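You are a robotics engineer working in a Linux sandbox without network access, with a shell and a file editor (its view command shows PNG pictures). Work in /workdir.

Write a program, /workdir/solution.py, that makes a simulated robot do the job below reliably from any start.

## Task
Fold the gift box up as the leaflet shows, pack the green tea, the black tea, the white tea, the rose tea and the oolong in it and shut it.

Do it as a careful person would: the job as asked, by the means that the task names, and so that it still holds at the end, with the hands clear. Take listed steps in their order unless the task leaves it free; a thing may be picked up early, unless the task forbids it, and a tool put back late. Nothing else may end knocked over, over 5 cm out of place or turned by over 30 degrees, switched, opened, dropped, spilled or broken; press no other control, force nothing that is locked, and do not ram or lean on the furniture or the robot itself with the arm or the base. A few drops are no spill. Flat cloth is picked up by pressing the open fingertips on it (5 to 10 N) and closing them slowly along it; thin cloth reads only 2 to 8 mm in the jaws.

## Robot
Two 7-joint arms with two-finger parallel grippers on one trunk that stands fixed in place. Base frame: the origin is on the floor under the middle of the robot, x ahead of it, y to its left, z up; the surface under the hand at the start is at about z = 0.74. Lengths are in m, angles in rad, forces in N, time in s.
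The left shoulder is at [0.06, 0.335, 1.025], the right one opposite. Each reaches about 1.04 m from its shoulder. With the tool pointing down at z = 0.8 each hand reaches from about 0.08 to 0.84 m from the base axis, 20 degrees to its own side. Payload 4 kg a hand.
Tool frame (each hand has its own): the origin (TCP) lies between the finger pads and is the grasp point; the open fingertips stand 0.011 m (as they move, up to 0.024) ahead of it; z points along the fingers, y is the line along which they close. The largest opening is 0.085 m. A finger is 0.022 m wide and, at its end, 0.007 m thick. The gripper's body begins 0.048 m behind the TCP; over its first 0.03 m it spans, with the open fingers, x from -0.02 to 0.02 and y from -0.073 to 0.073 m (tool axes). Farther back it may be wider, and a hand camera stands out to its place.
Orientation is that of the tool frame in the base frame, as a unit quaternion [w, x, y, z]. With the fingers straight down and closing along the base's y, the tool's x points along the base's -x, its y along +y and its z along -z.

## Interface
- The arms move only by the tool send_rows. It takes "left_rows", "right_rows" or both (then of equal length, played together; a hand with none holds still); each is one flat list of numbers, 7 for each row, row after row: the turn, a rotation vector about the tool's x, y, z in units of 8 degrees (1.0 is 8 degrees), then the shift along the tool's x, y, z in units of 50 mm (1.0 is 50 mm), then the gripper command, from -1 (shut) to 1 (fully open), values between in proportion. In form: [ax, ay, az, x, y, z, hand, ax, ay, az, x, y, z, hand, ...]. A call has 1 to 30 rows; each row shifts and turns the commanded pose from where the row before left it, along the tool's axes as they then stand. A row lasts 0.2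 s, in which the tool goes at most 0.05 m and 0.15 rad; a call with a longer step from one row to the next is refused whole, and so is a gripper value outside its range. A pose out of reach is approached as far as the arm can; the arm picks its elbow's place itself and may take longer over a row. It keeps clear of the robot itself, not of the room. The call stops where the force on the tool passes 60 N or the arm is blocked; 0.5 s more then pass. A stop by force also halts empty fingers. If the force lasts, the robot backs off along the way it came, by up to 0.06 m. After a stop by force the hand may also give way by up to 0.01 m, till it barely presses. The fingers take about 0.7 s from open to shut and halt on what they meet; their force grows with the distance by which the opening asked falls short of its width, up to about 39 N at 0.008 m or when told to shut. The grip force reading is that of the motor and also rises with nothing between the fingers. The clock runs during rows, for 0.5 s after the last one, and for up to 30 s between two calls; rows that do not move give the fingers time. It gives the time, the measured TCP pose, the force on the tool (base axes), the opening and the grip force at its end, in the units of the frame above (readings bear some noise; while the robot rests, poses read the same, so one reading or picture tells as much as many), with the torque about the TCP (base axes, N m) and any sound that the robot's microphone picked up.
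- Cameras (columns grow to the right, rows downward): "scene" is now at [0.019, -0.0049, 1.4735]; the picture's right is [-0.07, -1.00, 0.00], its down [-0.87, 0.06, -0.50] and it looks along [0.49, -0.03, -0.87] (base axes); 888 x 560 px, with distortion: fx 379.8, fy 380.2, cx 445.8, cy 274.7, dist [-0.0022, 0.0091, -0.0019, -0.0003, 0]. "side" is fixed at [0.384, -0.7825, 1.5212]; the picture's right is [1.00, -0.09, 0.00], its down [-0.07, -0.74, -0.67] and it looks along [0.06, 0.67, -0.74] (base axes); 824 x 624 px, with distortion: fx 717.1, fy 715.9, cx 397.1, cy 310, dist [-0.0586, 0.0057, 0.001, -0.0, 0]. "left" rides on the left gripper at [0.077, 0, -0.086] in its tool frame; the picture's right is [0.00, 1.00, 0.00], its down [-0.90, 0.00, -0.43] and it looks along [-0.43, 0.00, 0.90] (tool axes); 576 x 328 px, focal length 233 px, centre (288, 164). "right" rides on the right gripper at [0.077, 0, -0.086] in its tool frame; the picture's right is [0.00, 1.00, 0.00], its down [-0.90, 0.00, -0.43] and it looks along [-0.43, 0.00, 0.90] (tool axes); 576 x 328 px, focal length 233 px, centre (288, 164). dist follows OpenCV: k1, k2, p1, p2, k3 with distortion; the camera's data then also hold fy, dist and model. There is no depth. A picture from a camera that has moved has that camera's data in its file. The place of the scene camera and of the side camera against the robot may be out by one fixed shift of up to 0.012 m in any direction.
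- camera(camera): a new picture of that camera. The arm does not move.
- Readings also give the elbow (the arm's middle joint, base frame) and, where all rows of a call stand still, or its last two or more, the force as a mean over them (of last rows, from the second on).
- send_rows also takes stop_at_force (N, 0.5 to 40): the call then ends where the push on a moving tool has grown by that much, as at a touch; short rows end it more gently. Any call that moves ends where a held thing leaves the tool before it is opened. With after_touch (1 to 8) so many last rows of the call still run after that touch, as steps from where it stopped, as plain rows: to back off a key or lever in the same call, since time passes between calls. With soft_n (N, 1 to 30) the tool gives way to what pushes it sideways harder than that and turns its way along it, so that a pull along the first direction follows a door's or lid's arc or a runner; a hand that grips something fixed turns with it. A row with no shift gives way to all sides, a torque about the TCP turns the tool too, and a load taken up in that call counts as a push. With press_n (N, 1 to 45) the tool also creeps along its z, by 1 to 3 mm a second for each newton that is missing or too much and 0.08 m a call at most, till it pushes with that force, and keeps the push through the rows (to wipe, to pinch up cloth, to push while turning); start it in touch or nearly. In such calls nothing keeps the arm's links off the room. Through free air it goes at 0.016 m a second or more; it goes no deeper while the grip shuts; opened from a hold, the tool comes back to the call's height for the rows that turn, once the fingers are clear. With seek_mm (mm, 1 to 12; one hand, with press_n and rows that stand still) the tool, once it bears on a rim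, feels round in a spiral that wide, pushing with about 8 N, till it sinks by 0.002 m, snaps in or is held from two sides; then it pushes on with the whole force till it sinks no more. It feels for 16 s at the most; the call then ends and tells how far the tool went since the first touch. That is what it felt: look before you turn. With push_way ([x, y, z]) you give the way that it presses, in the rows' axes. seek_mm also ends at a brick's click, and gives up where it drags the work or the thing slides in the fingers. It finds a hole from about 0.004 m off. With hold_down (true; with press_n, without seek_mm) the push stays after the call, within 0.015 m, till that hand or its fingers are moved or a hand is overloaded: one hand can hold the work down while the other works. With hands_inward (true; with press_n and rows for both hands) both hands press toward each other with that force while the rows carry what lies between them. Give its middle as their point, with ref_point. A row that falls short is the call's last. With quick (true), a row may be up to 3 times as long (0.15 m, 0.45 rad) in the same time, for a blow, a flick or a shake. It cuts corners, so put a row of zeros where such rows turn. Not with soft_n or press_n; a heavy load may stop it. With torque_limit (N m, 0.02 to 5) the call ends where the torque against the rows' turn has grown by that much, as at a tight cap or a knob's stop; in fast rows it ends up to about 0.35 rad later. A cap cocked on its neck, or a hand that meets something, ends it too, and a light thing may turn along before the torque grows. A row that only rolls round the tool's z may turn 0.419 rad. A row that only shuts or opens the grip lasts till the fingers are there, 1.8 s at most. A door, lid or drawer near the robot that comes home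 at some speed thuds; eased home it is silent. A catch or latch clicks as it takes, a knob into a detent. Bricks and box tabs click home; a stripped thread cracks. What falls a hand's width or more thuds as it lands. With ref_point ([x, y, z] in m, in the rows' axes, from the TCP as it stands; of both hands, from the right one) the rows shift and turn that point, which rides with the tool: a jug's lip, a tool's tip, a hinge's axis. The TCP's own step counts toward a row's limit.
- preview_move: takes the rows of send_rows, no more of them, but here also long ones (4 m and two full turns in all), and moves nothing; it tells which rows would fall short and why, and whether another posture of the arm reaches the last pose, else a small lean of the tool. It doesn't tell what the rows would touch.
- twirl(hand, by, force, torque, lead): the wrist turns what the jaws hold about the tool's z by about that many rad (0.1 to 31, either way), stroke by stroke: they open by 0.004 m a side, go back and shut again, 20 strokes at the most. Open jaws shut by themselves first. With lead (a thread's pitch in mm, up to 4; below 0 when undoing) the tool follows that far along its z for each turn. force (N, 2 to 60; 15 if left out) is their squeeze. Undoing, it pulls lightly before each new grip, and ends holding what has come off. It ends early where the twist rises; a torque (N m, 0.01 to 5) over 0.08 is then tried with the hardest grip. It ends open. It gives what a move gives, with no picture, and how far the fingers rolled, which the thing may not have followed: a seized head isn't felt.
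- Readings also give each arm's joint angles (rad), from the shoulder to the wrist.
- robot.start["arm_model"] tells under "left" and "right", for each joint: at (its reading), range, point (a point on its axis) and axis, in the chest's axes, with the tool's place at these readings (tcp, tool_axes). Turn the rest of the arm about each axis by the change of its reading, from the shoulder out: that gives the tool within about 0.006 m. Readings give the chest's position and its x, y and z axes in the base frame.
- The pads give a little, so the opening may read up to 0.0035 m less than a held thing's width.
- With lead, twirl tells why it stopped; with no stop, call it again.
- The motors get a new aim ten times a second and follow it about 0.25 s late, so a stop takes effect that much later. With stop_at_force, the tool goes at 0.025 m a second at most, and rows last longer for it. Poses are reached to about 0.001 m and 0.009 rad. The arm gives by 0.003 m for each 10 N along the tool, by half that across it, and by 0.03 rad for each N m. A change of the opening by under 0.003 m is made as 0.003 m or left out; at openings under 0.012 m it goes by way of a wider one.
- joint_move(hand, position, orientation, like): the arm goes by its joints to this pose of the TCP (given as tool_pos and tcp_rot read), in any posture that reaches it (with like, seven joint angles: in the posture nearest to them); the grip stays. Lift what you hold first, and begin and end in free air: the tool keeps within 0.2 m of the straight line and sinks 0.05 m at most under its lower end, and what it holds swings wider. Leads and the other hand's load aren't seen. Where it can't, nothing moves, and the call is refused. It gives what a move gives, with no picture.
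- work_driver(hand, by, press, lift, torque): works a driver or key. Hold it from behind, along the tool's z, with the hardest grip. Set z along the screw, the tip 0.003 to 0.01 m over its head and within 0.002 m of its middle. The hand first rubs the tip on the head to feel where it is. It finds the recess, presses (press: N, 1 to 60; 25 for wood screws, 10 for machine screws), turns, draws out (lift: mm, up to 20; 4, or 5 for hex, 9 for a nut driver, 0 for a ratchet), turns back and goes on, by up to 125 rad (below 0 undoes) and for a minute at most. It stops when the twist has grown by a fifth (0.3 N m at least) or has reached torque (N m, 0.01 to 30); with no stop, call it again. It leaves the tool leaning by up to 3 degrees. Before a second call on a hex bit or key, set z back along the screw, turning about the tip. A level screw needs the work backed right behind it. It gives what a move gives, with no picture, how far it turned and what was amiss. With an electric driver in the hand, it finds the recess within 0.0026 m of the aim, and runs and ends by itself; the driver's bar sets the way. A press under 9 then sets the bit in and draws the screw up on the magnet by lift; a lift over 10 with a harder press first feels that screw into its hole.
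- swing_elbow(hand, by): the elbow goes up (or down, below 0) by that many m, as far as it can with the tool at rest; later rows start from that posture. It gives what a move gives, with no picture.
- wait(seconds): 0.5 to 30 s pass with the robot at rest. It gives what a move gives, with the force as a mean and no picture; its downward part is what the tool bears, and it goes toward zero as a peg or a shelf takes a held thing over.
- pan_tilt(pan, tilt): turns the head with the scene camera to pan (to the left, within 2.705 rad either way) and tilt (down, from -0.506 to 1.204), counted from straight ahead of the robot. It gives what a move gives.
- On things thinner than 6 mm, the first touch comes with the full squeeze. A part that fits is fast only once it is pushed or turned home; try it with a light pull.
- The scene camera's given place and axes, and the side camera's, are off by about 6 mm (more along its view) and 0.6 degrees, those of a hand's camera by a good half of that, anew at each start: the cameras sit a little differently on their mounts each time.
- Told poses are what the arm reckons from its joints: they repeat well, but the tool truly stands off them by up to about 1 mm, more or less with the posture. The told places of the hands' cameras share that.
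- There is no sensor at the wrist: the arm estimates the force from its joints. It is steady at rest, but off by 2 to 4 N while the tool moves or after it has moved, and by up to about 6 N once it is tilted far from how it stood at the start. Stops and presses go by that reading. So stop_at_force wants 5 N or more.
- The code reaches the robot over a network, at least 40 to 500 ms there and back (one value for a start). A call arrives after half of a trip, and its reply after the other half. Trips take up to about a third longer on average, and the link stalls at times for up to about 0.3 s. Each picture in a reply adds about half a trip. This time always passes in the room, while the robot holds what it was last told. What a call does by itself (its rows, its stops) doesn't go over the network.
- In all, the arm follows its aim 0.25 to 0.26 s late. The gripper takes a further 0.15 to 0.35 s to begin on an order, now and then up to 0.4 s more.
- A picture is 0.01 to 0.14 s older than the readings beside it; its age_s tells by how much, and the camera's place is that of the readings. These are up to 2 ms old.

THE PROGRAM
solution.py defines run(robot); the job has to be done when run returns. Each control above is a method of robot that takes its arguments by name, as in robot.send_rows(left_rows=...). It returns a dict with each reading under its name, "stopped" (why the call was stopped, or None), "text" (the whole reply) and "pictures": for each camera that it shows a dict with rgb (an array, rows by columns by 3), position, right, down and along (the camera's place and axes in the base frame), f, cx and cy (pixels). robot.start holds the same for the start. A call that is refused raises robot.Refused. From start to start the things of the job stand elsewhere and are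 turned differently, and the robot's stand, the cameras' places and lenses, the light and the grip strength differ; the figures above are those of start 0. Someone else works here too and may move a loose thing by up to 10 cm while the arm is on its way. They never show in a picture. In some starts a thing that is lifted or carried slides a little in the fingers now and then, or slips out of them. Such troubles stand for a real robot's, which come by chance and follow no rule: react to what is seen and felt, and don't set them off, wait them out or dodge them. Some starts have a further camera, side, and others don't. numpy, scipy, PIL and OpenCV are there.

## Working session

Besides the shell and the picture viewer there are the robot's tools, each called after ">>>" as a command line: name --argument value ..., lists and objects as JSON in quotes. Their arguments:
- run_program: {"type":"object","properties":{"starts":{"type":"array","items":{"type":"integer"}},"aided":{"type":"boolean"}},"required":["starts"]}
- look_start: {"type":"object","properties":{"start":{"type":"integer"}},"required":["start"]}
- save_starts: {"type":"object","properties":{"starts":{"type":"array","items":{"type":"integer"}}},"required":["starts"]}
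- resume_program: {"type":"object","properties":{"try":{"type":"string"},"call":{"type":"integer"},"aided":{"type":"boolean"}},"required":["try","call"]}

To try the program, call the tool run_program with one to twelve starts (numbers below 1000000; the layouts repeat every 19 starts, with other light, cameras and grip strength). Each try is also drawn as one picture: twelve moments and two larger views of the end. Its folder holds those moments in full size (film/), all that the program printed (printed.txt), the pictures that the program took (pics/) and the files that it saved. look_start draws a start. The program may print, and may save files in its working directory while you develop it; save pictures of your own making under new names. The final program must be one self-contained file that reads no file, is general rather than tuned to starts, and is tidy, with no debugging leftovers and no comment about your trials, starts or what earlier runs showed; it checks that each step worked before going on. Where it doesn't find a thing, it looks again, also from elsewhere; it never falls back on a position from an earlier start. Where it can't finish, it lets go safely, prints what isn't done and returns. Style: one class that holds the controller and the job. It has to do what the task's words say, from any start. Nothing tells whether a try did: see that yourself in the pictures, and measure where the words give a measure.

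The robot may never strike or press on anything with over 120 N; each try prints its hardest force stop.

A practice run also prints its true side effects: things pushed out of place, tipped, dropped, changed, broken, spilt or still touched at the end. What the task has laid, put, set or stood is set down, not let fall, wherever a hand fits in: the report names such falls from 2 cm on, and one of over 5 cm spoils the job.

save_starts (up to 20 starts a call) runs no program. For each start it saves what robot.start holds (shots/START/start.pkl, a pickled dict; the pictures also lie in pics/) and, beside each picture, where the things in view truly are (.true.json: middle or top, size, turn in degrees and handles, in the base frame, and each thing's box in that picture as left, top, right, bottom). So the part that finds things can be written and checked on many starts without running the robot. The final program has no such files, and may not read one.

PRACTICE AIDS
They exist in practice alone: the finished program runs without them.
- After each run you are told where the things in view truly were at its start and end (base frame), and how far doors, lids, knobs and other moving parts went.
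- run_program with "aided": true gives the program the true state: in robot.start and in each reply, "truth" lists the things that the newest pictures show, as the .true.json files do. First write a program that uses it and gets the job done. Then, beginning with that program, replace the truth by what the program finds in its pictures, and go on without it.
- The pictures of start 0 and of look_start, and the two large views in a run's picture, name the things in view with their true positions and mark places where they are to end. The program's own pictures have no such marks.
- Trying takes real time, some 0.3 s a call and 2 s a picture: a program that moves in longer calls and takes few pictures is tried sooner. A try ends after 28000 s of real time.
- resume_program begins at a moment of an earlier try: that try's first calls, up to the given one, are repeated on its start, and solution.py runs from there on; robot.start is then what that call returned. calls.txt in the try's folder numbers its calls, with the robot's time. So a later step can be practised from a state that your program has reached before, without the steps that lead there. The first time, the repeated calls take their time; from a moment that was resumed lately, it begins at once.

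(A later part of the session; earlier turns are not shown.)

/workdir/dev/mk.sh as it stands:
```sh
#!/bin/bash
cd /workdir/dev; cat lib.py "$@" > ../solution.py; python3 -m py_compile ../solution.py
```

View /tmp/m.png

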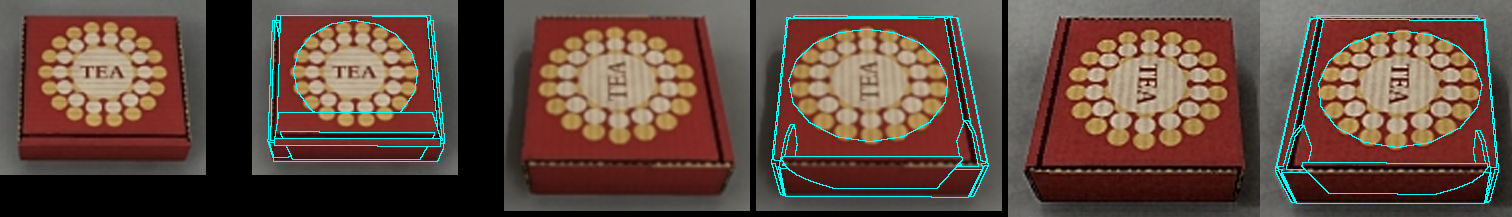

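```bash
cd /workdir; ls; ls v; wc -l v/*.py; cat v/mk.sh
```

```text
__pycache__
dev
geo.py
pics
runs
shots
solution.py
start0
v
aid.py
aid0.py
ed.py
fold.py
head.py
job.py
look.py
mk.sh
motion.py
off.py
proto.py
res.py
see.py
see0.py
t1.py
t10.py
t11.py
t2.py
t3.py
t4.py
t5.py
t6.py
t7.py
t8.py
t9.py
tea.py
   86 v/aid.py
   73 v/aid0.py
    4 v/ed.py
  283 v/fold.py
  141 v/head.py
   93 v/job.py
  123 v/look.py
  130 v/motion.py
   28 v/off.py
   42 v/proto.py
    4 v/res.py
  267 v/see.py
   38 v/see0.py
   39 v/t1.py
   15 v/t10.py
    3 v/t11.py
   54 v/t2.py
   31 v/t3.py
   10 v/t4.py
    9 v/t5.py
   21 v/t6.py
   16 v/t7.py
    6 v/t8.py
   18 v/t9.py
  176 v/tea.py
 1710 total
#!/bin/bash
cd /workdir/v; cat head.py motion.py ${SEE:-see.py} look.py fold.py tea.py job.py "$@" > ../solution.py; python3 -m py_compile ../solution.py
```

```bash
cd /workdir/v; cat head.py motion.py
```

```text
"""Fold the gift box up from its flat blank, pack the five teas in it and shut it.

Lengths are in mm and angles in degrees.  The box frame has its origin on the table under the
middle of the box's floor, with u toward the lid, v to the left and z up.  A pose of the box or
of a tea is (x, y, yaw) in the base frame.
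"""
import re
from types import SimpleNamespace

import cv2
import numpy as np
from scipy.spatial.transform import Rotation

HANDS = ("left", "right")
SIGN = {"left": 1, "right": -1}
OTHER = {"left": "right", "right": "left"}
SHOULDER = {hand: np.array([60.0, 335 * SIGN[hand], 1025]) for hand in HANDS}
WRIST = 305             # from the TCP back to the wrist
REACH = (260, 712)      # how near to its shoulder, and how far from it, a wrist can go
OPEN = 85               # widest opening of the jaws
TIP_RADIUS = 6          # the shut fingertips are round across the jaws
TABLE = 740.0
HALF = 1.4              # half the card's thickness; the creases lie at this height

HEAD_TILT = 1.05        # rad; shows the whole table
BOX_Y = -55.0           # the box is worked on to the right of the camera's pole

# Colour of each tea's carton against its label: log brightness, log red/green, log blue/green.
TEAS = {"green tea": (-0.33, -0.3, -0.3), "black tea": (-1.1, 0.0, 0.02), "white tea": (0.05, -0.02, 0.0),
        "rose tea": (-0.17, 0.22, 0.08), "oolong": (-0.4, 0.4, -0.7)}
TINT_WEIGHT = np.float32((0.6, 1.5, 1))
TEA_WIDTH, TEA_HEIGHT = 44, 17
TEA_RIM = np.array([(u, v, TEA_HEIGHT) for u in range(-22, 23, 11) for v in range(-22, 23, 11)
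                    if 22 in (abs(u), abs(v))], float)
SLOTS = ((35, 53), (35, -53), (-29, 53), (-29, -53), (3, 0))    # (u, v) of the teas in the box


def across(half):
    """Outline that is symmetric about the u axis, from its left half."""
    return half + [(u, -v) for u, v in half[::-1]]


# Panels of the blank: the panel each hangs on, and its convex outline (u, v) when flat.
# The edge from the last corner back to the first lies on its crease.
PANELS = {
    "floor": (None, across([(-81.5, 91.5), (81.5, 91.5)])),
    "front wall": ("floor", across([(-81.5, 92), (-124.5, 92)])),
    "wall top": ("front wall", across([(-124.5, 88.7), (-131.2, 88.7)])),
    "inner wall": ("wall top", across([(-131.2, 88.7), (-172.1, 85.9)])),
    "back wall": ("floor", across([(81.5, 91), (124.5, 91)])),
    "lid": ("back wall", across([(124.5, 86.6), (278, 86.6)])),
    "flap": ("lid", across([(278, 82.5), (313.3, 70.3)])),
}
for _hand in HANDS:
    for _name, _parent, _outline in (
            ("side", "floor", [(-78.3, 91.5), (-78.3, 134.5), (78.3, 134.5), (78.3, 91.5)]),
            ("front ear", _hand + " side",
             [(-78.3, 94), (-133.7, 94), (-133.7, 122.6), (-113.6, 132.6), (-78.3, 132.6)]),
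            ("back ear", _hand + " side",
             [(78.3, 94), (129.2, 94), (129.2, 122.6), (109.2, 132.6), (78.3, 132.6)]),
            ("wing", "lid", [(131, 86.6), (134.4, 96.6), (141.2, 104.7), (153.1, 113.3),
                             (170, 122), (258.3, 122), (272.2, 86.6)])):
        PANELS[f"{_hand} {_name}"] = (_parent, [(u, v * SIGN[_hand]) for u, v in _outline])
LID = list(PANELS).index("lid")
LID_PRINT = np.array([(201 + 70 * np.cos(a), 70 * np.sin(a), 0) for a in np.arange(16) * np.pi / 8])
BLANK_MIDDLE = 64       # u of the flat blank's centre of area
EDGE_GRIPS = ((64, 134.5), (0, 134.5), (-60, 134.5), (-152, 87.3), (215, 122))  # (u, v) on its edge

# What the pictures are fitted with: the box's pose, the angle at each panel's crease, and the turn
# and shift by which each camera sits off its told place.
CAMERAS = ("scene", "left", "right")
UNKNOWNS = ["x", "y", "yaw", *PANELS, *(f"{camera} {k}" for camera in CAMERAS for k in range(6))]
POSE, ANGLES, MOUNTS = slice(0, 3), slice(3, 3 + len(PANELS)), slice(3 + len(PANELS), None)
MOUNT_PLAY = np.array([0.6] * 3 + [8, 8, 12] + ([0.35] * 3 + [3.5] * 3) * 2)
CUT = 255               # label of what is not red in a drawing of the box: cut edges and print


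def cos_sin(angle):
    return np.cos(np.radians(angle)), np.sin(np.radians(angle))


def turn(axis, angle):
    """Rotation matrix about a unit axis."""
    return Rotation.from_rotvec(np.radians(angle) * np.asarray(axis, float)).as_matrix()


def yawed(angle):
    c, s = cos_sin(angle)
    return np.array([[c, -s, 0], [s, c, 0], [0, 0, 1]])


def wrapped(angle, period=360):
    return (angle + period / 2) % period - period / 2


def hand_down(camera=180, tilt=0, toward=0):
    """Orientation of a hand that points down, with its camera at one azimuth and its top tilted
    toward another."""
    return turn(yawed(toward)[:, 1], tilt) @ yawed(camera) @ np.diag([1, -1, -1])


def finger_length(opening):
    """How far the fingertips stand ahead of the TCP."""
    return np.sqrt(57.5 ** 2 - (opening / 2 - 5.7) ** 2) - 32.8


def on_panel(angle, radius, off=HALF):
    """(out, up) from a crease on the table to a point of a panel raised by that angle; off is
    counted from the middle of the card toward its outer face."""
    c, s = cos_sin(angle)
    return radius * c + off * s, HALF + radius * s - off * c


def placed(pose, points):
    """Base-frame place of points given in the frame of a pose."""
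    return np.asarray(points, float) @ yawed(pose[2]).T + [pose[0], pose[1], TABLE]


def seen_from(pose, points):
    """Base-frame points in the frame of a pose."""
    return (np.asarray(points, float) - [pose[0], pose[1], TABLE]) @ yawed(pose[2])


class GiftBoxJob:
    """Controller for both arms and the cameras, and the job itself."""

    def __init__(self, robot):
        self.robot = robot
        self.reply = robot.start
        self.aim = {hand: (*self.measured(hand), OPEN) for hand in HANDS}
        self.carrying = False
        self.pose = np.zeros(3)                     # of the box
        self.angle = dict.fromkeys(PANELS, 0.0)     # of each panel at its crease
        self.teas = {}                              # pose of each tea
        self.table_edge = None
        self.doubted = None                         # pose of the box that a close look called in doubt
        self.clicks = 0
        self.locked = False                         # whether the front wall is known to be pressed home
        self.mounts = np.zeros((len(CAMERAS), 6))
        self.rim = self.trace_rim()

    # ------------------------------------------------------------------ moving

    def measured(self, hand):
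        w, x, y, z = self.reply[hand + "_tcp_rot"]
        return (1000 * np.array(self.reply[hand + "_tool_pos"]),
                Rotation.from_quat([x, y, z, w]).as_matrix())

    def opening(self, hand):
        return 1000 * self.reply[hand + "_grip_width"]

    def force(self, hand):
        """Force on the hand, in the axes of the box."""
        return np.array(self.reply[hand + "_force"]) @ yawed(self.pose[2])

    def at(self, point, rot, opening=0, rows=1, offset=(0, 0, 0), frame=None):
        """Waypoint that puts the middle of the fingertips, or a point offset from it in the
        tool's axes, at a point of the box frame (or of another one)."""
        frame = self.pose if frame is None else frame
        rot = yawed(frame[2]) @ rot
        lead = np.array([0, 0, finger_length(opening)]) + offset
        return placed(frame, point) - rot @ lead, rot, opening, rows

    def ball_at(self, centre, rot, rows=1):
        """Waypoint for the centre of the shut fingertips' rounding."""
        return self.at(centre, rot, 0, rows, offset=(0, 0, -TIP_RADIUS))

    def still(self, hand, seconds):
        return (*self.aim[hand], round(seconds / 0.2))

    def plan(self, hand, way, step):
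        """Rows that lead through the waypoints, each with the aim at which it ends."""
        place, rot, _ = self.aim[hand]
        rows = []
        for goal, goal_rot, opening, least in way:
            spin = Rotation.from_matrix(rot.T @ goal_rot).as_rotvec(degrees=True)
            count = int(np.ceil(max(least, np.linalg.norm(goal - place) / step,
                                    np.linalg.norm(spin) / 8) - 1e-6))
            shift = (goal - place) / count
            for _ in range(count):
                row = [*(spin / count / 8), *(shift @ rot / 50), 2 * opening / OPEN - 1]
                place = place + shift
                rot = rot @ Rotation.from_rotvec(spin / count, degrees=True).as_matrix()
                rows.append((row, (place, rot, opening)))
        return rows

    def move(self, ways, step=45):
        """Play the waypoints of one or both hands; raises RuntimeError if they fall short."""
        plans = {hand: self.plan(hand, way, step) for hand, way in ways.items()}
        length = max(map(len, plans.values()))
        for rows in plans.values():
            row, aim = rows[-1]
            rows += [([0] * 6 + row[6:], aim)] * (length - len(rows))
        for first in range(0, length, 30):
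            self.reply = self.robot.send_rows(**{
                hand + "_rows": [float(x) for row, _ in rows[first:first + 30] for x in row]
                for hand, rows in plans.items()})
            why = self.reply["stopped"]
            self.clicks += str(self.reply.get("heard")).count("click")
            if not why and "out of reach" not in self.reply["text"]:
                for hand, rows in plans.items():
                    self.aim[hand] = rows[first:first + 30][-1][1]
                continue
            row = re.search(r"row (\d+)", why or "")
            index = min(first + (int(row.group(1)) - 1 if row else 0), length - 1)
            rest = {hand: [(*aim, 1) for _, aim in plans[hand][index:]] if hand in plans
                    else [self.still(hand, 0.2)] for hand in HANDS}
            for hand in HANDS if why else plans:
                self.aim[hand] = (*self.measured(hand), rest[hand][0][2])
            if why and "left the tool" in why and not self.carrying:
                return self.move(rest, step)    # only a panel has slid off a finger
            raise RuntimeError(why or "a pose is out of reach")

    def go(self, hand, *way, step=45):
        self.move({hand: way}, step)

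    def swing(self, hand, goal):
        """Waypoints to a goal in free air, with the wrist turning the way that it has room for."""
        def azimuth(rot):
            middle = 180 + 135 * SIGN[hand]
            upright = Rotation.align_vectors([[0, 0, -1]], [rot[:, 2]])[0].as_matrix() @ rot
            return middle + wrapped(np.degrees(np.arctan2(upright[1, 0], upright[0, 0])) - middle)

        place, rot, _ = self.aim[hand]
        start, end = azimuth(rot), azimuth(goal[1])
        if abs(end - start) < 120:
            return [goal]
        return [((place + goal[0]) / 2, hand_down((start + end) / 2), goal[2], 1), goal]

    def approach(self, goals):
        """Bring hands through free air to the waypoints from which their work begins."""
        self.move({hand: self.swing(hand, goal) for hand, goal in goals.items()})

    @staticmethod
    def parked(hand):
        """Waypoint high at the hand's own side, from where its camera looks at the box."""
        side = SIGN[hand]
        return np.array([450, BOX_Y + 275 * side, 960]), hand_down(180 + 90 * side, 58, 90 * side), OPEN, 1

    def park(self):
        rises = {}
        for hand, (place, rot, opening) in self.aim.items():
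            if place[2] < TABLE + 130:
                rises[hand] = [(np.array([*place[:2], TABLE + 130]), rot, opening, 1)]
        if rises:
            self.move(rises)
        self.approach({hand: self.parked(hand) for hand in HANDS})

    def back_off(self):
        """After a move has fallen short, let go and draw both hands back along their fingers."""
        self.carrying = False
        for hand in HANDS:
            place, rot = self.measured(hand)
            opening = min(OPEN, self.opening(hand) + 15)
            try:
                self.go(hand, (place, rot, opening, 4), (place - 60 * rot[:, 2], rot, opening, 3))
            except RuntimeError:
                pass

    def hold_down(self, hand, u, v, rot, force, shove=(0, 0)):
        """Press the card on the table with the shut fingertips, with a set sideways force too."""
        self.go(hand, self.at((u, v, 8), rot), self.at((u, v, 8), rot), step=25)
        free = self.force(hand)
        point = np.array([u, v, 4.3 - force / 2.4])
        for attempt in range(4):
            self.go(hand, self.at(point, rot, rows=1 if attempt else 3))
            excess = self.force(hand) - free - (-shove[0], -shove[1], force)
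            if np.abs(excess).max() < 3:
                break
            point += np.clip(excess / (1.5, 1.5, 2.3), -6, 6)
```

```bash
cd /workdir/v; cat fold.py
```

```text
    # ------------------------------------------------------------------ folding

    def crease(self, u, v, outward, camera):
        """Makers of waypoints in the upright plane across a crease that lies on the table: out is
        the distance beyond the crease, and tilt leans the hand's top outward."""
        normal = yawed(outward)[:, 0]

        def spot(out, up):
            return np.array([u, v, up]) + out * normal

        def rot(tilt):
            return hand_down(camera, tilt, outward)

        def pad(out, up, tilt, opening=OPEN, rows=1):
            offset = (0, np.sign(rot(tilt)[:, 1] @ normal) * opening / 2, 0)
            return self.at(spot(out, up), rot(tilt), opening, rows, offset)

        def tip(out, up, tilt, rows=1):
            return self.at(spot(out, up), rot(tilt), 0, rows)

        def ball(angle, radius, tilt, depth=0, rows=1):
            centre = spot(*on_panel(angle, radius, HALF + TIP_RADIUS - depth))
            return self.ball_at(centre, rot(tilt), rows)

        return SimpleNamespace(pad=pad, tip=tip, ball=ball)

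    def catch_edge(self, hand, crease, width, preload):
        """Set the outer finger of the open jaws on the table and its pad against a panel's edge."""
        self.go(hand, crease.pad(width + 7, 5, 5, rows=2), crease.pad(width + 7, -2, 5, rows=2),
                crease.pad(width - preload, -2, 5, rows=3), step=30)

    def fold_over(self, hand, panel, u, v, width, top, preload):
        """Fold a side or a wing so far inward that it springs back to upright."""
        side, holder = SIGN[hand], OTHER[hand]
        crease = self.crease(u, side * v, 90 * side, 180)
        hold = (u, -25 * side if "wing" in panel else -5 * side)
        lean = hand_down(180, 28, -90 * side)
        flat = self.angle[panel] < 22
        self.begin({holder: self.at((*hold, 70), lean),
                    hand: crease.pad(width + 7, 60, 5) if flat else crease.tip(width + 14, 60, 30)})
        self.hold_down(holder, *hold, lean, 42, (0, 7 * side))
        if flat:
            self.catch_edge(hand, crease, width, preload)
            self.go(hand, *(crease.pad(*on_panel(a, width - preload * min(1, (100 - a) / 60)), 5 + a / 4)
                            for a in np.linspace(10, 76, 7)))
            self.go(hand, crease.pad(width + 5, 24, 25), crease.pad(width + 12, 42, 30),
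                    crease.tip(width + 14, 42, 30, 4))
        lever = 0.7 * width
        self.go(hand, crease.tip(width + 10, 3, 30, 2), crease.tip(width - 2, 3, 30))
        self.go(hand, *(crease.ball(a, lever, 30, 2.8) for a in np.linspace(45, top, 8)),
                crease.ball(top, lever, 30, 2.8, rows=20))
        self.go(hand, *(crease.ball(a, lever, 30) for a in np.linspace(top - 15, 65, 5)),
                crease.tip(30, 65, 10))

    def fold_side(self, hand, attempt):
        self.fold_over(hand, hand + " side", 0, 91.5, 43, 158, 14 + 2 * attempt)

    def fold_wing(self, hand, attempt):
        self.fold_over(hand, hand + " wing", 212, 86.6, 34.4, 156 + 6 * attempt, 17 + 2 * attempt)

    def fold_ears(self, hand, attempt):
        """Sweep both ears of a side inward and pinch each back against the side, so that it
        springs to square; then set the side upright."""
        side, holder = SIGN[hand], OTHER[hand]
        lean, down = hand_down(180, 28, -90 * side), hand_down()
        ends = [end for end, name in ((-1, " front ear"), (1, " back ear"))
                if not self.ear_is_in(hand + name)]

        def jaws(end, u, v, z, opening=40, rows=1):
            point = (end * (78.3 + u), side * (v + opening / 2), z)
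            return self.at(point, down, opening, rows)

        self.begin({holder: self.at((0, -5 * side, 70), lean),
                    hand: jaws(ends[0] if ends else 1, 36, 145, 60)})
        self.hold_down(holder, 0, -5 * side, lean, 25)
        pinch = 14 - attempt
        for end in ends:
            self.go(hand, jaws(end, 36, 145, 60))
            self.go(hand, *(jaws(end, *point) for point in (
                (36, 145, 22), (37, 120, 22), (38, 100, 9), (36, 75, 9), (28, 66, 9), (-22, 66, 12))), step=20)
            self.go(hand, *(jaws(end, -22, 92 - gap, 14, gap, rows)
                            for gap, rows in ((30, 2), (20, 2), (pinch, 14))))
            self.go(hand, jaws(end, -22, 66, 14, rows=3), jaws(end, 5, 66, 20), jaws(end, 22, 66, 22),
                    jaws(end, 22, 66, 60), step=20)
        tilted = hand_down(180, 15, 90 * side)
        self.go(hand, *(self.at((0, side * v, z), tilted, rows=rows) for v, z, rows in (
            (120, 62, 1), (120, 30, 1), (95, 30, 3), (95, 30, 2), (120, 30, 1), (120, 62, 1))))

    def on_front(self, angles, radius, v, rot, depth=0, rows=1):
        """Waypoint with the shut fingertips on the outer face of the inner wall, given the angles
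        of the front wall, the wall top and the inner wall."""
        point = np.array([-81.5, HALF])
        for total, length in zip(np.cumsum(angles), (43, 6.7, radius)):
            c, s = cos_sin(total)
            point += length * np.array([-c, s])
        point -= (HALF + TIP_RADIUS - depth) * np.array([s, c])
        return self.ball_at((point[0], v, point[1]), rot, rows)

    def crease_front(self, attempt):
        """Bend the inner wall up while the front wall lies flat, so that it stands as a hook."""
        lean = hand_down(270, 35, 0)
        crease = self.crease(-124.5, 0, 180, 90)
        width, preload = 46.5, 9 + 2 * attempt
        self.begin({"left": self.at((15, 0, 70), lean), "right": crease.pad(width + 7, 60, 5)})
        self.hold_down("left", 15, 0, lean, 38, (-5, 0))
        self.catch_edge("right", crease, width, preload)
        self.go("right", *(crease.pad(*on_panel(a, width - preload), min(5, 10 - a / 4))
                           for a in (10, 20, 30, 40, 50, 55)))
        self.go("right", crease.pad(width + 5, 22, 10), crease.pad(width + 18, 30, 25),
                crease.tip(width + 20, 34, 25, 4))
        self.go("left", self.at((15, 0, 30), lean), self.at((-102, 0, 70), lean))
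        self.hold_down("left", -102, 0, lean, 30)

        def rot(bend):
            return hand_down(90, 27 + 0.11 * bend, 180)

        def push(bend, depth, rows):
            return self.on_front((0, bend, 15), 35.5 - bend / 10, 0, rot(bend), depth, rows)

        self.go("right", self.ball_at((-185, 0, 9), hand_down(90, 25, 180)),
                self.ball_at((-165, 0, 9), rot(10), 2))
        self.go("right", *(push(bend, 3.9, 2) for bend in (25, 45, 65, 85, 100)), push(100, 3.9, 3))
        self.go("right", *(push(bend, 0, 1) for bend in (80, 60, 35)), crease.tip(55, 20, 25),
                crease.tip(60, 70, 20))
        self.go("left", self.at((-102, 0, 30), lean), self.at((-60, 0, 70), lean))

    def roll_front(self, attempt):
        """Raise the front wall with the right hand and roll the inner wall over the ears with the
        left; then the right pinches the two walls together and the left presses the tabs home."""
        lean, roller, presser = hand_down(270, 35, 0), hand_down(270, 40, 0), hand_down(180, 45, 90)
        crease = self.crease(-81.5, -30, 180, 90)
        self.begin({"left": self.at((15, 0, 70), lean), "right": crease.pad(80, 70, 25)})
        self.hold_down("left", 15, 0, lean, 30, (-3, 0))
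        raised = self.angle["front wall"]
        if raised < 20:
            self.go("right", crease.pad(75, 15, 33, rows=2), crease.pad(62, 1, 33, rows=2),
                    crease.pad(50, 1, 33, rows=2), crease.pad(40, 1, 33, rows=3))
        else:
            out, up = on_panel(raised - 15, 39)
            self.go("right", crease.pad(out + 40, up + 40, 36), crease.pad(out + 12, up, 36, rows=2))
        self.go("right", *(crease.pad(*on_panel(a, radius), 33 + 0.12 * a, rows=3) for a, radius in (
            (12, 39), (25, 38), (40, 37), (55, 36), (70, 36), (87, 36)) if a > raised - 15))

        def outer(*stages):
            for stage in stages:
                self.go("right", crease.pad(*stage))

        def press(z, rows=1):
            return self.ball_at((-78, 72, z + TIP_RADIUS), presser, rows)

        outer((0.5, 36, 45, 40, 6), (0.5, 36, 35, 37, 2), (0.5, 36, 25, 36, 2), (0.5, 35, 14, 35, 2))
        self.go("left", self.at((15, 15, 65), roller), self.on_front((87, 88, 15), 28, 15, roller, -14),
                self.on_front((87, 88, 15), 28, 15, roller, 4.4, 3))
        outer((1, 35, 5, 55, 3))
        for bend, depth in ((30, 3.3), (45, 3.9), (58, 4.4)):
            self.go("left", self.on_front((90, 92, bend), 28, 15, roller, depth, 2))
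        outer((3, 35, 0, 50, 2), (3, 4.5, 0, 50, 4), (2, 4.5, 0, 36, 2), (1.5, 4.5, 0, 28, 2), (1.5, 5, 0, 24, 2))
        self.go("left", self.ball_at((-30, 15, 35), roller, 2), self.ball_at((-10, 25, 70), roller),
                self.ball_at((0, 100, 75), presser), press(62))
        outer((1.5, 6, 0, 20, 2), *((1.5, 7, 0, gap, 2) for gap in (16, 12, 9, 5)), (1.5, 3, 0, 5, 2))
        self.go("left", press(54))
        self.clicks = 0
        for z in (39, 34, 30):
            self.go("left", press(z, 4))
            for gap in (10, 5):     # easing the pinch lets the inner wall slip down
                if self.clicks < 2:
                    outer((1.5, 3, 0, gap, 5))
            if self.clicks >= 2:
                break
        self.locked = self.clicks >= 2
        outer((3, 3, 0, 14, 4))
        self.go("left", press(40, 2))
        outer((30, 6, 0, 75, 5), (30, 65, 0, 75, 2))
        self.go("left", press(70, 3))

    def lock_front(self, attempt):
        """Press on the top of the front wall, and feel that it has gone all the way down."""
        down = hand_down()
        self.begin({"right": self.at((-78, 0, 70), down)})
        self.go("right", self.at((-78, 0, 52), down), self.at((-78, 0, 32 - 4 * attempt), down, rows=8))
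        self.locked = self.measured("right")[0][2] - finger_length(0) < TABLE + 47.5
        self.go("right", self.at((-78, 0, 70), down, rows=2))

    def drag_tray(self, goal):
        """Take the front wall in the right hand and slide the tray to a pose."""
        down = hand_down(90)
        self.begin({"right": self.at((-78, 0, 70), down, 40)})
        self.go("right", self.at((-78, 0, 25), down, 40), self.at((-78, 0, 25), down, 7, 5), step=25)
        self.pose = np.array(goal, float)
        self.go("right", self.at((-78, 0, 25), down, 7, 4), step=20)
        self.go("right", self.at((-78, 0, 25), down, 40, 4), self.at((-78, 0, 80), down, 40))

    def fold_flap(self, attempt):
        """Fold the lid's flap in only so far that it stays springy: its spring holds the lid shut."""
        lean = hand_down(180, 25, 180)
        crease = self.crease(278, 0, 0, 90)
        width, preload = 33, 17 + 2 * attempt
        self.begin({"left": self.at((160, 0, 70), lean), "right": crease.pad(width + 8, 70, 5)})
        self.hold_down("left", 160, 0, lean, 42, (7, 0))
        self.catch_edge("right", crease, width + 1, preload + 1)
        self.go("right", *(crease.pad(*on_panel(a, width - preload * min(1, (130 - a) / 90)), 5)
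                           for a in np.linspace(10, 76, 7)))
        self.go("right", *(crease.pad(*on_panel(a, width - 6), 5, rows=rows)
                           for a, rows in ((90, 1), (105, 1), (120, 1), (120, 15))))
        self.go("right", crease.pad(15, 24, 5), crease.pad(32, 24, 5), crease.pad(32, 70, 5))

    def raise_back(self, attempt):
        """Hold the tray by its front wall and swing the back wall up by the lid's flap."""
        grip, lean = np.array([-78, 48, 27.0]), hand_down(270, 40, 90)
        back = -lean[:, 2]

        def by_flap(wall, flap, opening=0, pull=4, up=0, out=0, rows=1):
            c, s = cos_sin(wall)
            crease = np.array([81.5, 0, HALF]) + (196.5 + pull) * np.array([c, 0, s])
            tilt = turn((0, 1, 0), 90 - wall - flap)
            return self.at(crease + tilt @ (out, 0, 12 + up), tilt @ hand_down(90), opening, rows)

        def swung(wall, pull):
            return by_flap(wall, 90 - 0.52 * wall, pull=pull)

        self.begin({"left": self.at(grip + 70 * back, lean, 30), "right": by_flap(0, 90, 50, 0, 90, 7)})
        self.go("left", self.at(grip, lean, 30), self.at(grip, lean, 7, 4), step=30)
        self.pose, self.locked = np.array([420.0, BOX_Y, 0]), False
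        self.move({"left": [self.at(grip, lean, 7, 4)], "right": [by_flap(0, 90, 50, 0, 60, 7, 4)]}, step=20)
        self.go("right", by_flap(0, 90, 50, 0, out=7), by_flap(0, 90, 0, 0, rows=5), step=30)
        self.go("right", *(swung(wall, 4) for wall in (*range(0, 91, 10), 98, 107)))
        self.go("right", self.still("right", 3))
        self.go("right", *(swung(wall, 2) for wall in range(95, 54, -10)), by_flap(48, 65, 0, 1),
                by_flap(48, 65, 40, 1, rows=4), by_flap(48, 65, 40, 1, 50))
        self.go("left", self.at(grip, lean, 20, 4), self.at(grip + 110 * back, lean, 20))

    def shut_lid(self, attempt):
        """Draw the lid down with the rear finger of the open right hand while the front finger
        tucks the flap in; the left hand keeps the tray from sliding, first in front, then behind."""
        front_rot = turn((1, 0, 0), -25) @ hand_down(180, 26, 180)
        round_rot, back_rot = hand_down(180, 10, 90), hand_down(180, 35, 90)
        stop = np.array([-83.5, 10, 22]) + 11 * front_rot[:, 0]

        def on_lid(wall, lid, distance):
            c, s = cos_sin(wall + lid)
            return (np.array([81.5, 0]) + on_panel(wall, 43, 0)
                    + distance * np.array([c, s]) + HALF * np.array([s, -c]))

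        def rear(point, tilt, opening, rows=1):
            return self.at((point[0], -15, point[1]), hand_down(90, tilt, 180), opening, rows,
                           offset=(0, opening / 2, 0))

        def behind_lid(wall, lid, gap=0, up=0):
            return rear(on_lid(wall, lid, 154.5) + (gap, up - 24), 0, 66)

        def clamp(ajar, flap, press, rows):
            out, up = on_panel(flap, 20)
            out += 153.5 - 129
            return rear(on_lid(90, 90 - ajar, 129 - press), np.degrees(np.arctan2(up, out)) - ajar,
                        np.hypot(out, up), rows)

        wall, lid = self.angle["back wall"], self.angle["lid"] + 2
        high = behind_lid(wall, lid, 18, 70)
        self.approach({"right": (high[0] + (0, -190, 0), *high[1:])})
        self.begin({"left": self.at(stop + (-10, 0, 60), front_rot), "right": high})
        self.move({"left": [self.at(stop + (-6, 0, 0), front_rot), self.at(stop, front_rot)],
                   "right": [behind_lid(wall, lid, 18)]})
        self.go("right", *(behind_lid(a, lid) for a in np.linspace(wall, 80, 6)))
        self.go("right", *(rear(on_lid(90, a, 130), 0, 66) for a in (5, 12, 20, 28, 36)))
        self.go("right", *(rear(on_lid(90, a, 131), 0, 58) for a in (44, 52, 60)))
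        self.go("left", self.at(stop + (-15, 10, 4), front_rot),
                self.at((-125, 60, 30), turn((1, 0, 0), -15) @ hand_down(180, 12, 180)),
                self.at((-110, 140, 50), round_rot))
        self.move({"right": [rear(on_lid(90, 68, 131), 0, 58, 3)],
                   "left": [self.at((105, 150, 70), round_rot)]})
        self.go("left", self.at((105, -10, 70), back_rot), self.at((103, -10, 26), back_rot),
                self.at((94, -10, 26), back_rot, rows=2))
        self.go("right", rear(on_lid(90, 73, 129), 8, 58, 2), clamp(17, 45, 0, 3))
        self.move({"right": [clamp(17, a, 4.5 * (a - 60) / 43, 2) for a in (60, 75, 90, 103)],
                   "left": [self.at((89.5, -10, 26), back_rot, rows=8)]})
        self.go("right", *(clamp(ajar, 103, 4.5, 2) for ajar in (14, 11, 9)))
        for ajar in (7, 5, 3, 1, 0):
            point = on_lid(90, 90 - ajar, 126.8 - 0.2 * ajar)
            self.move({"right": [rear(point, np.degrees(np.arcsin((point[1] - 48.5) / 31)), 31, 2)],
                       "left": [self.at((94 - 0.75 * max(ajar - 3, 0), -10, 26), back_rot, rows=2)]})
        self.go("right", self.still("right", 3), rear((-45, 60), 0, 31, 4), rear((-45, 110), 0, 31))
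        self.go("left", self.at((110, -10, 26), back_rot, rows=3), self.at((110, 60, 110), back_rot))
```

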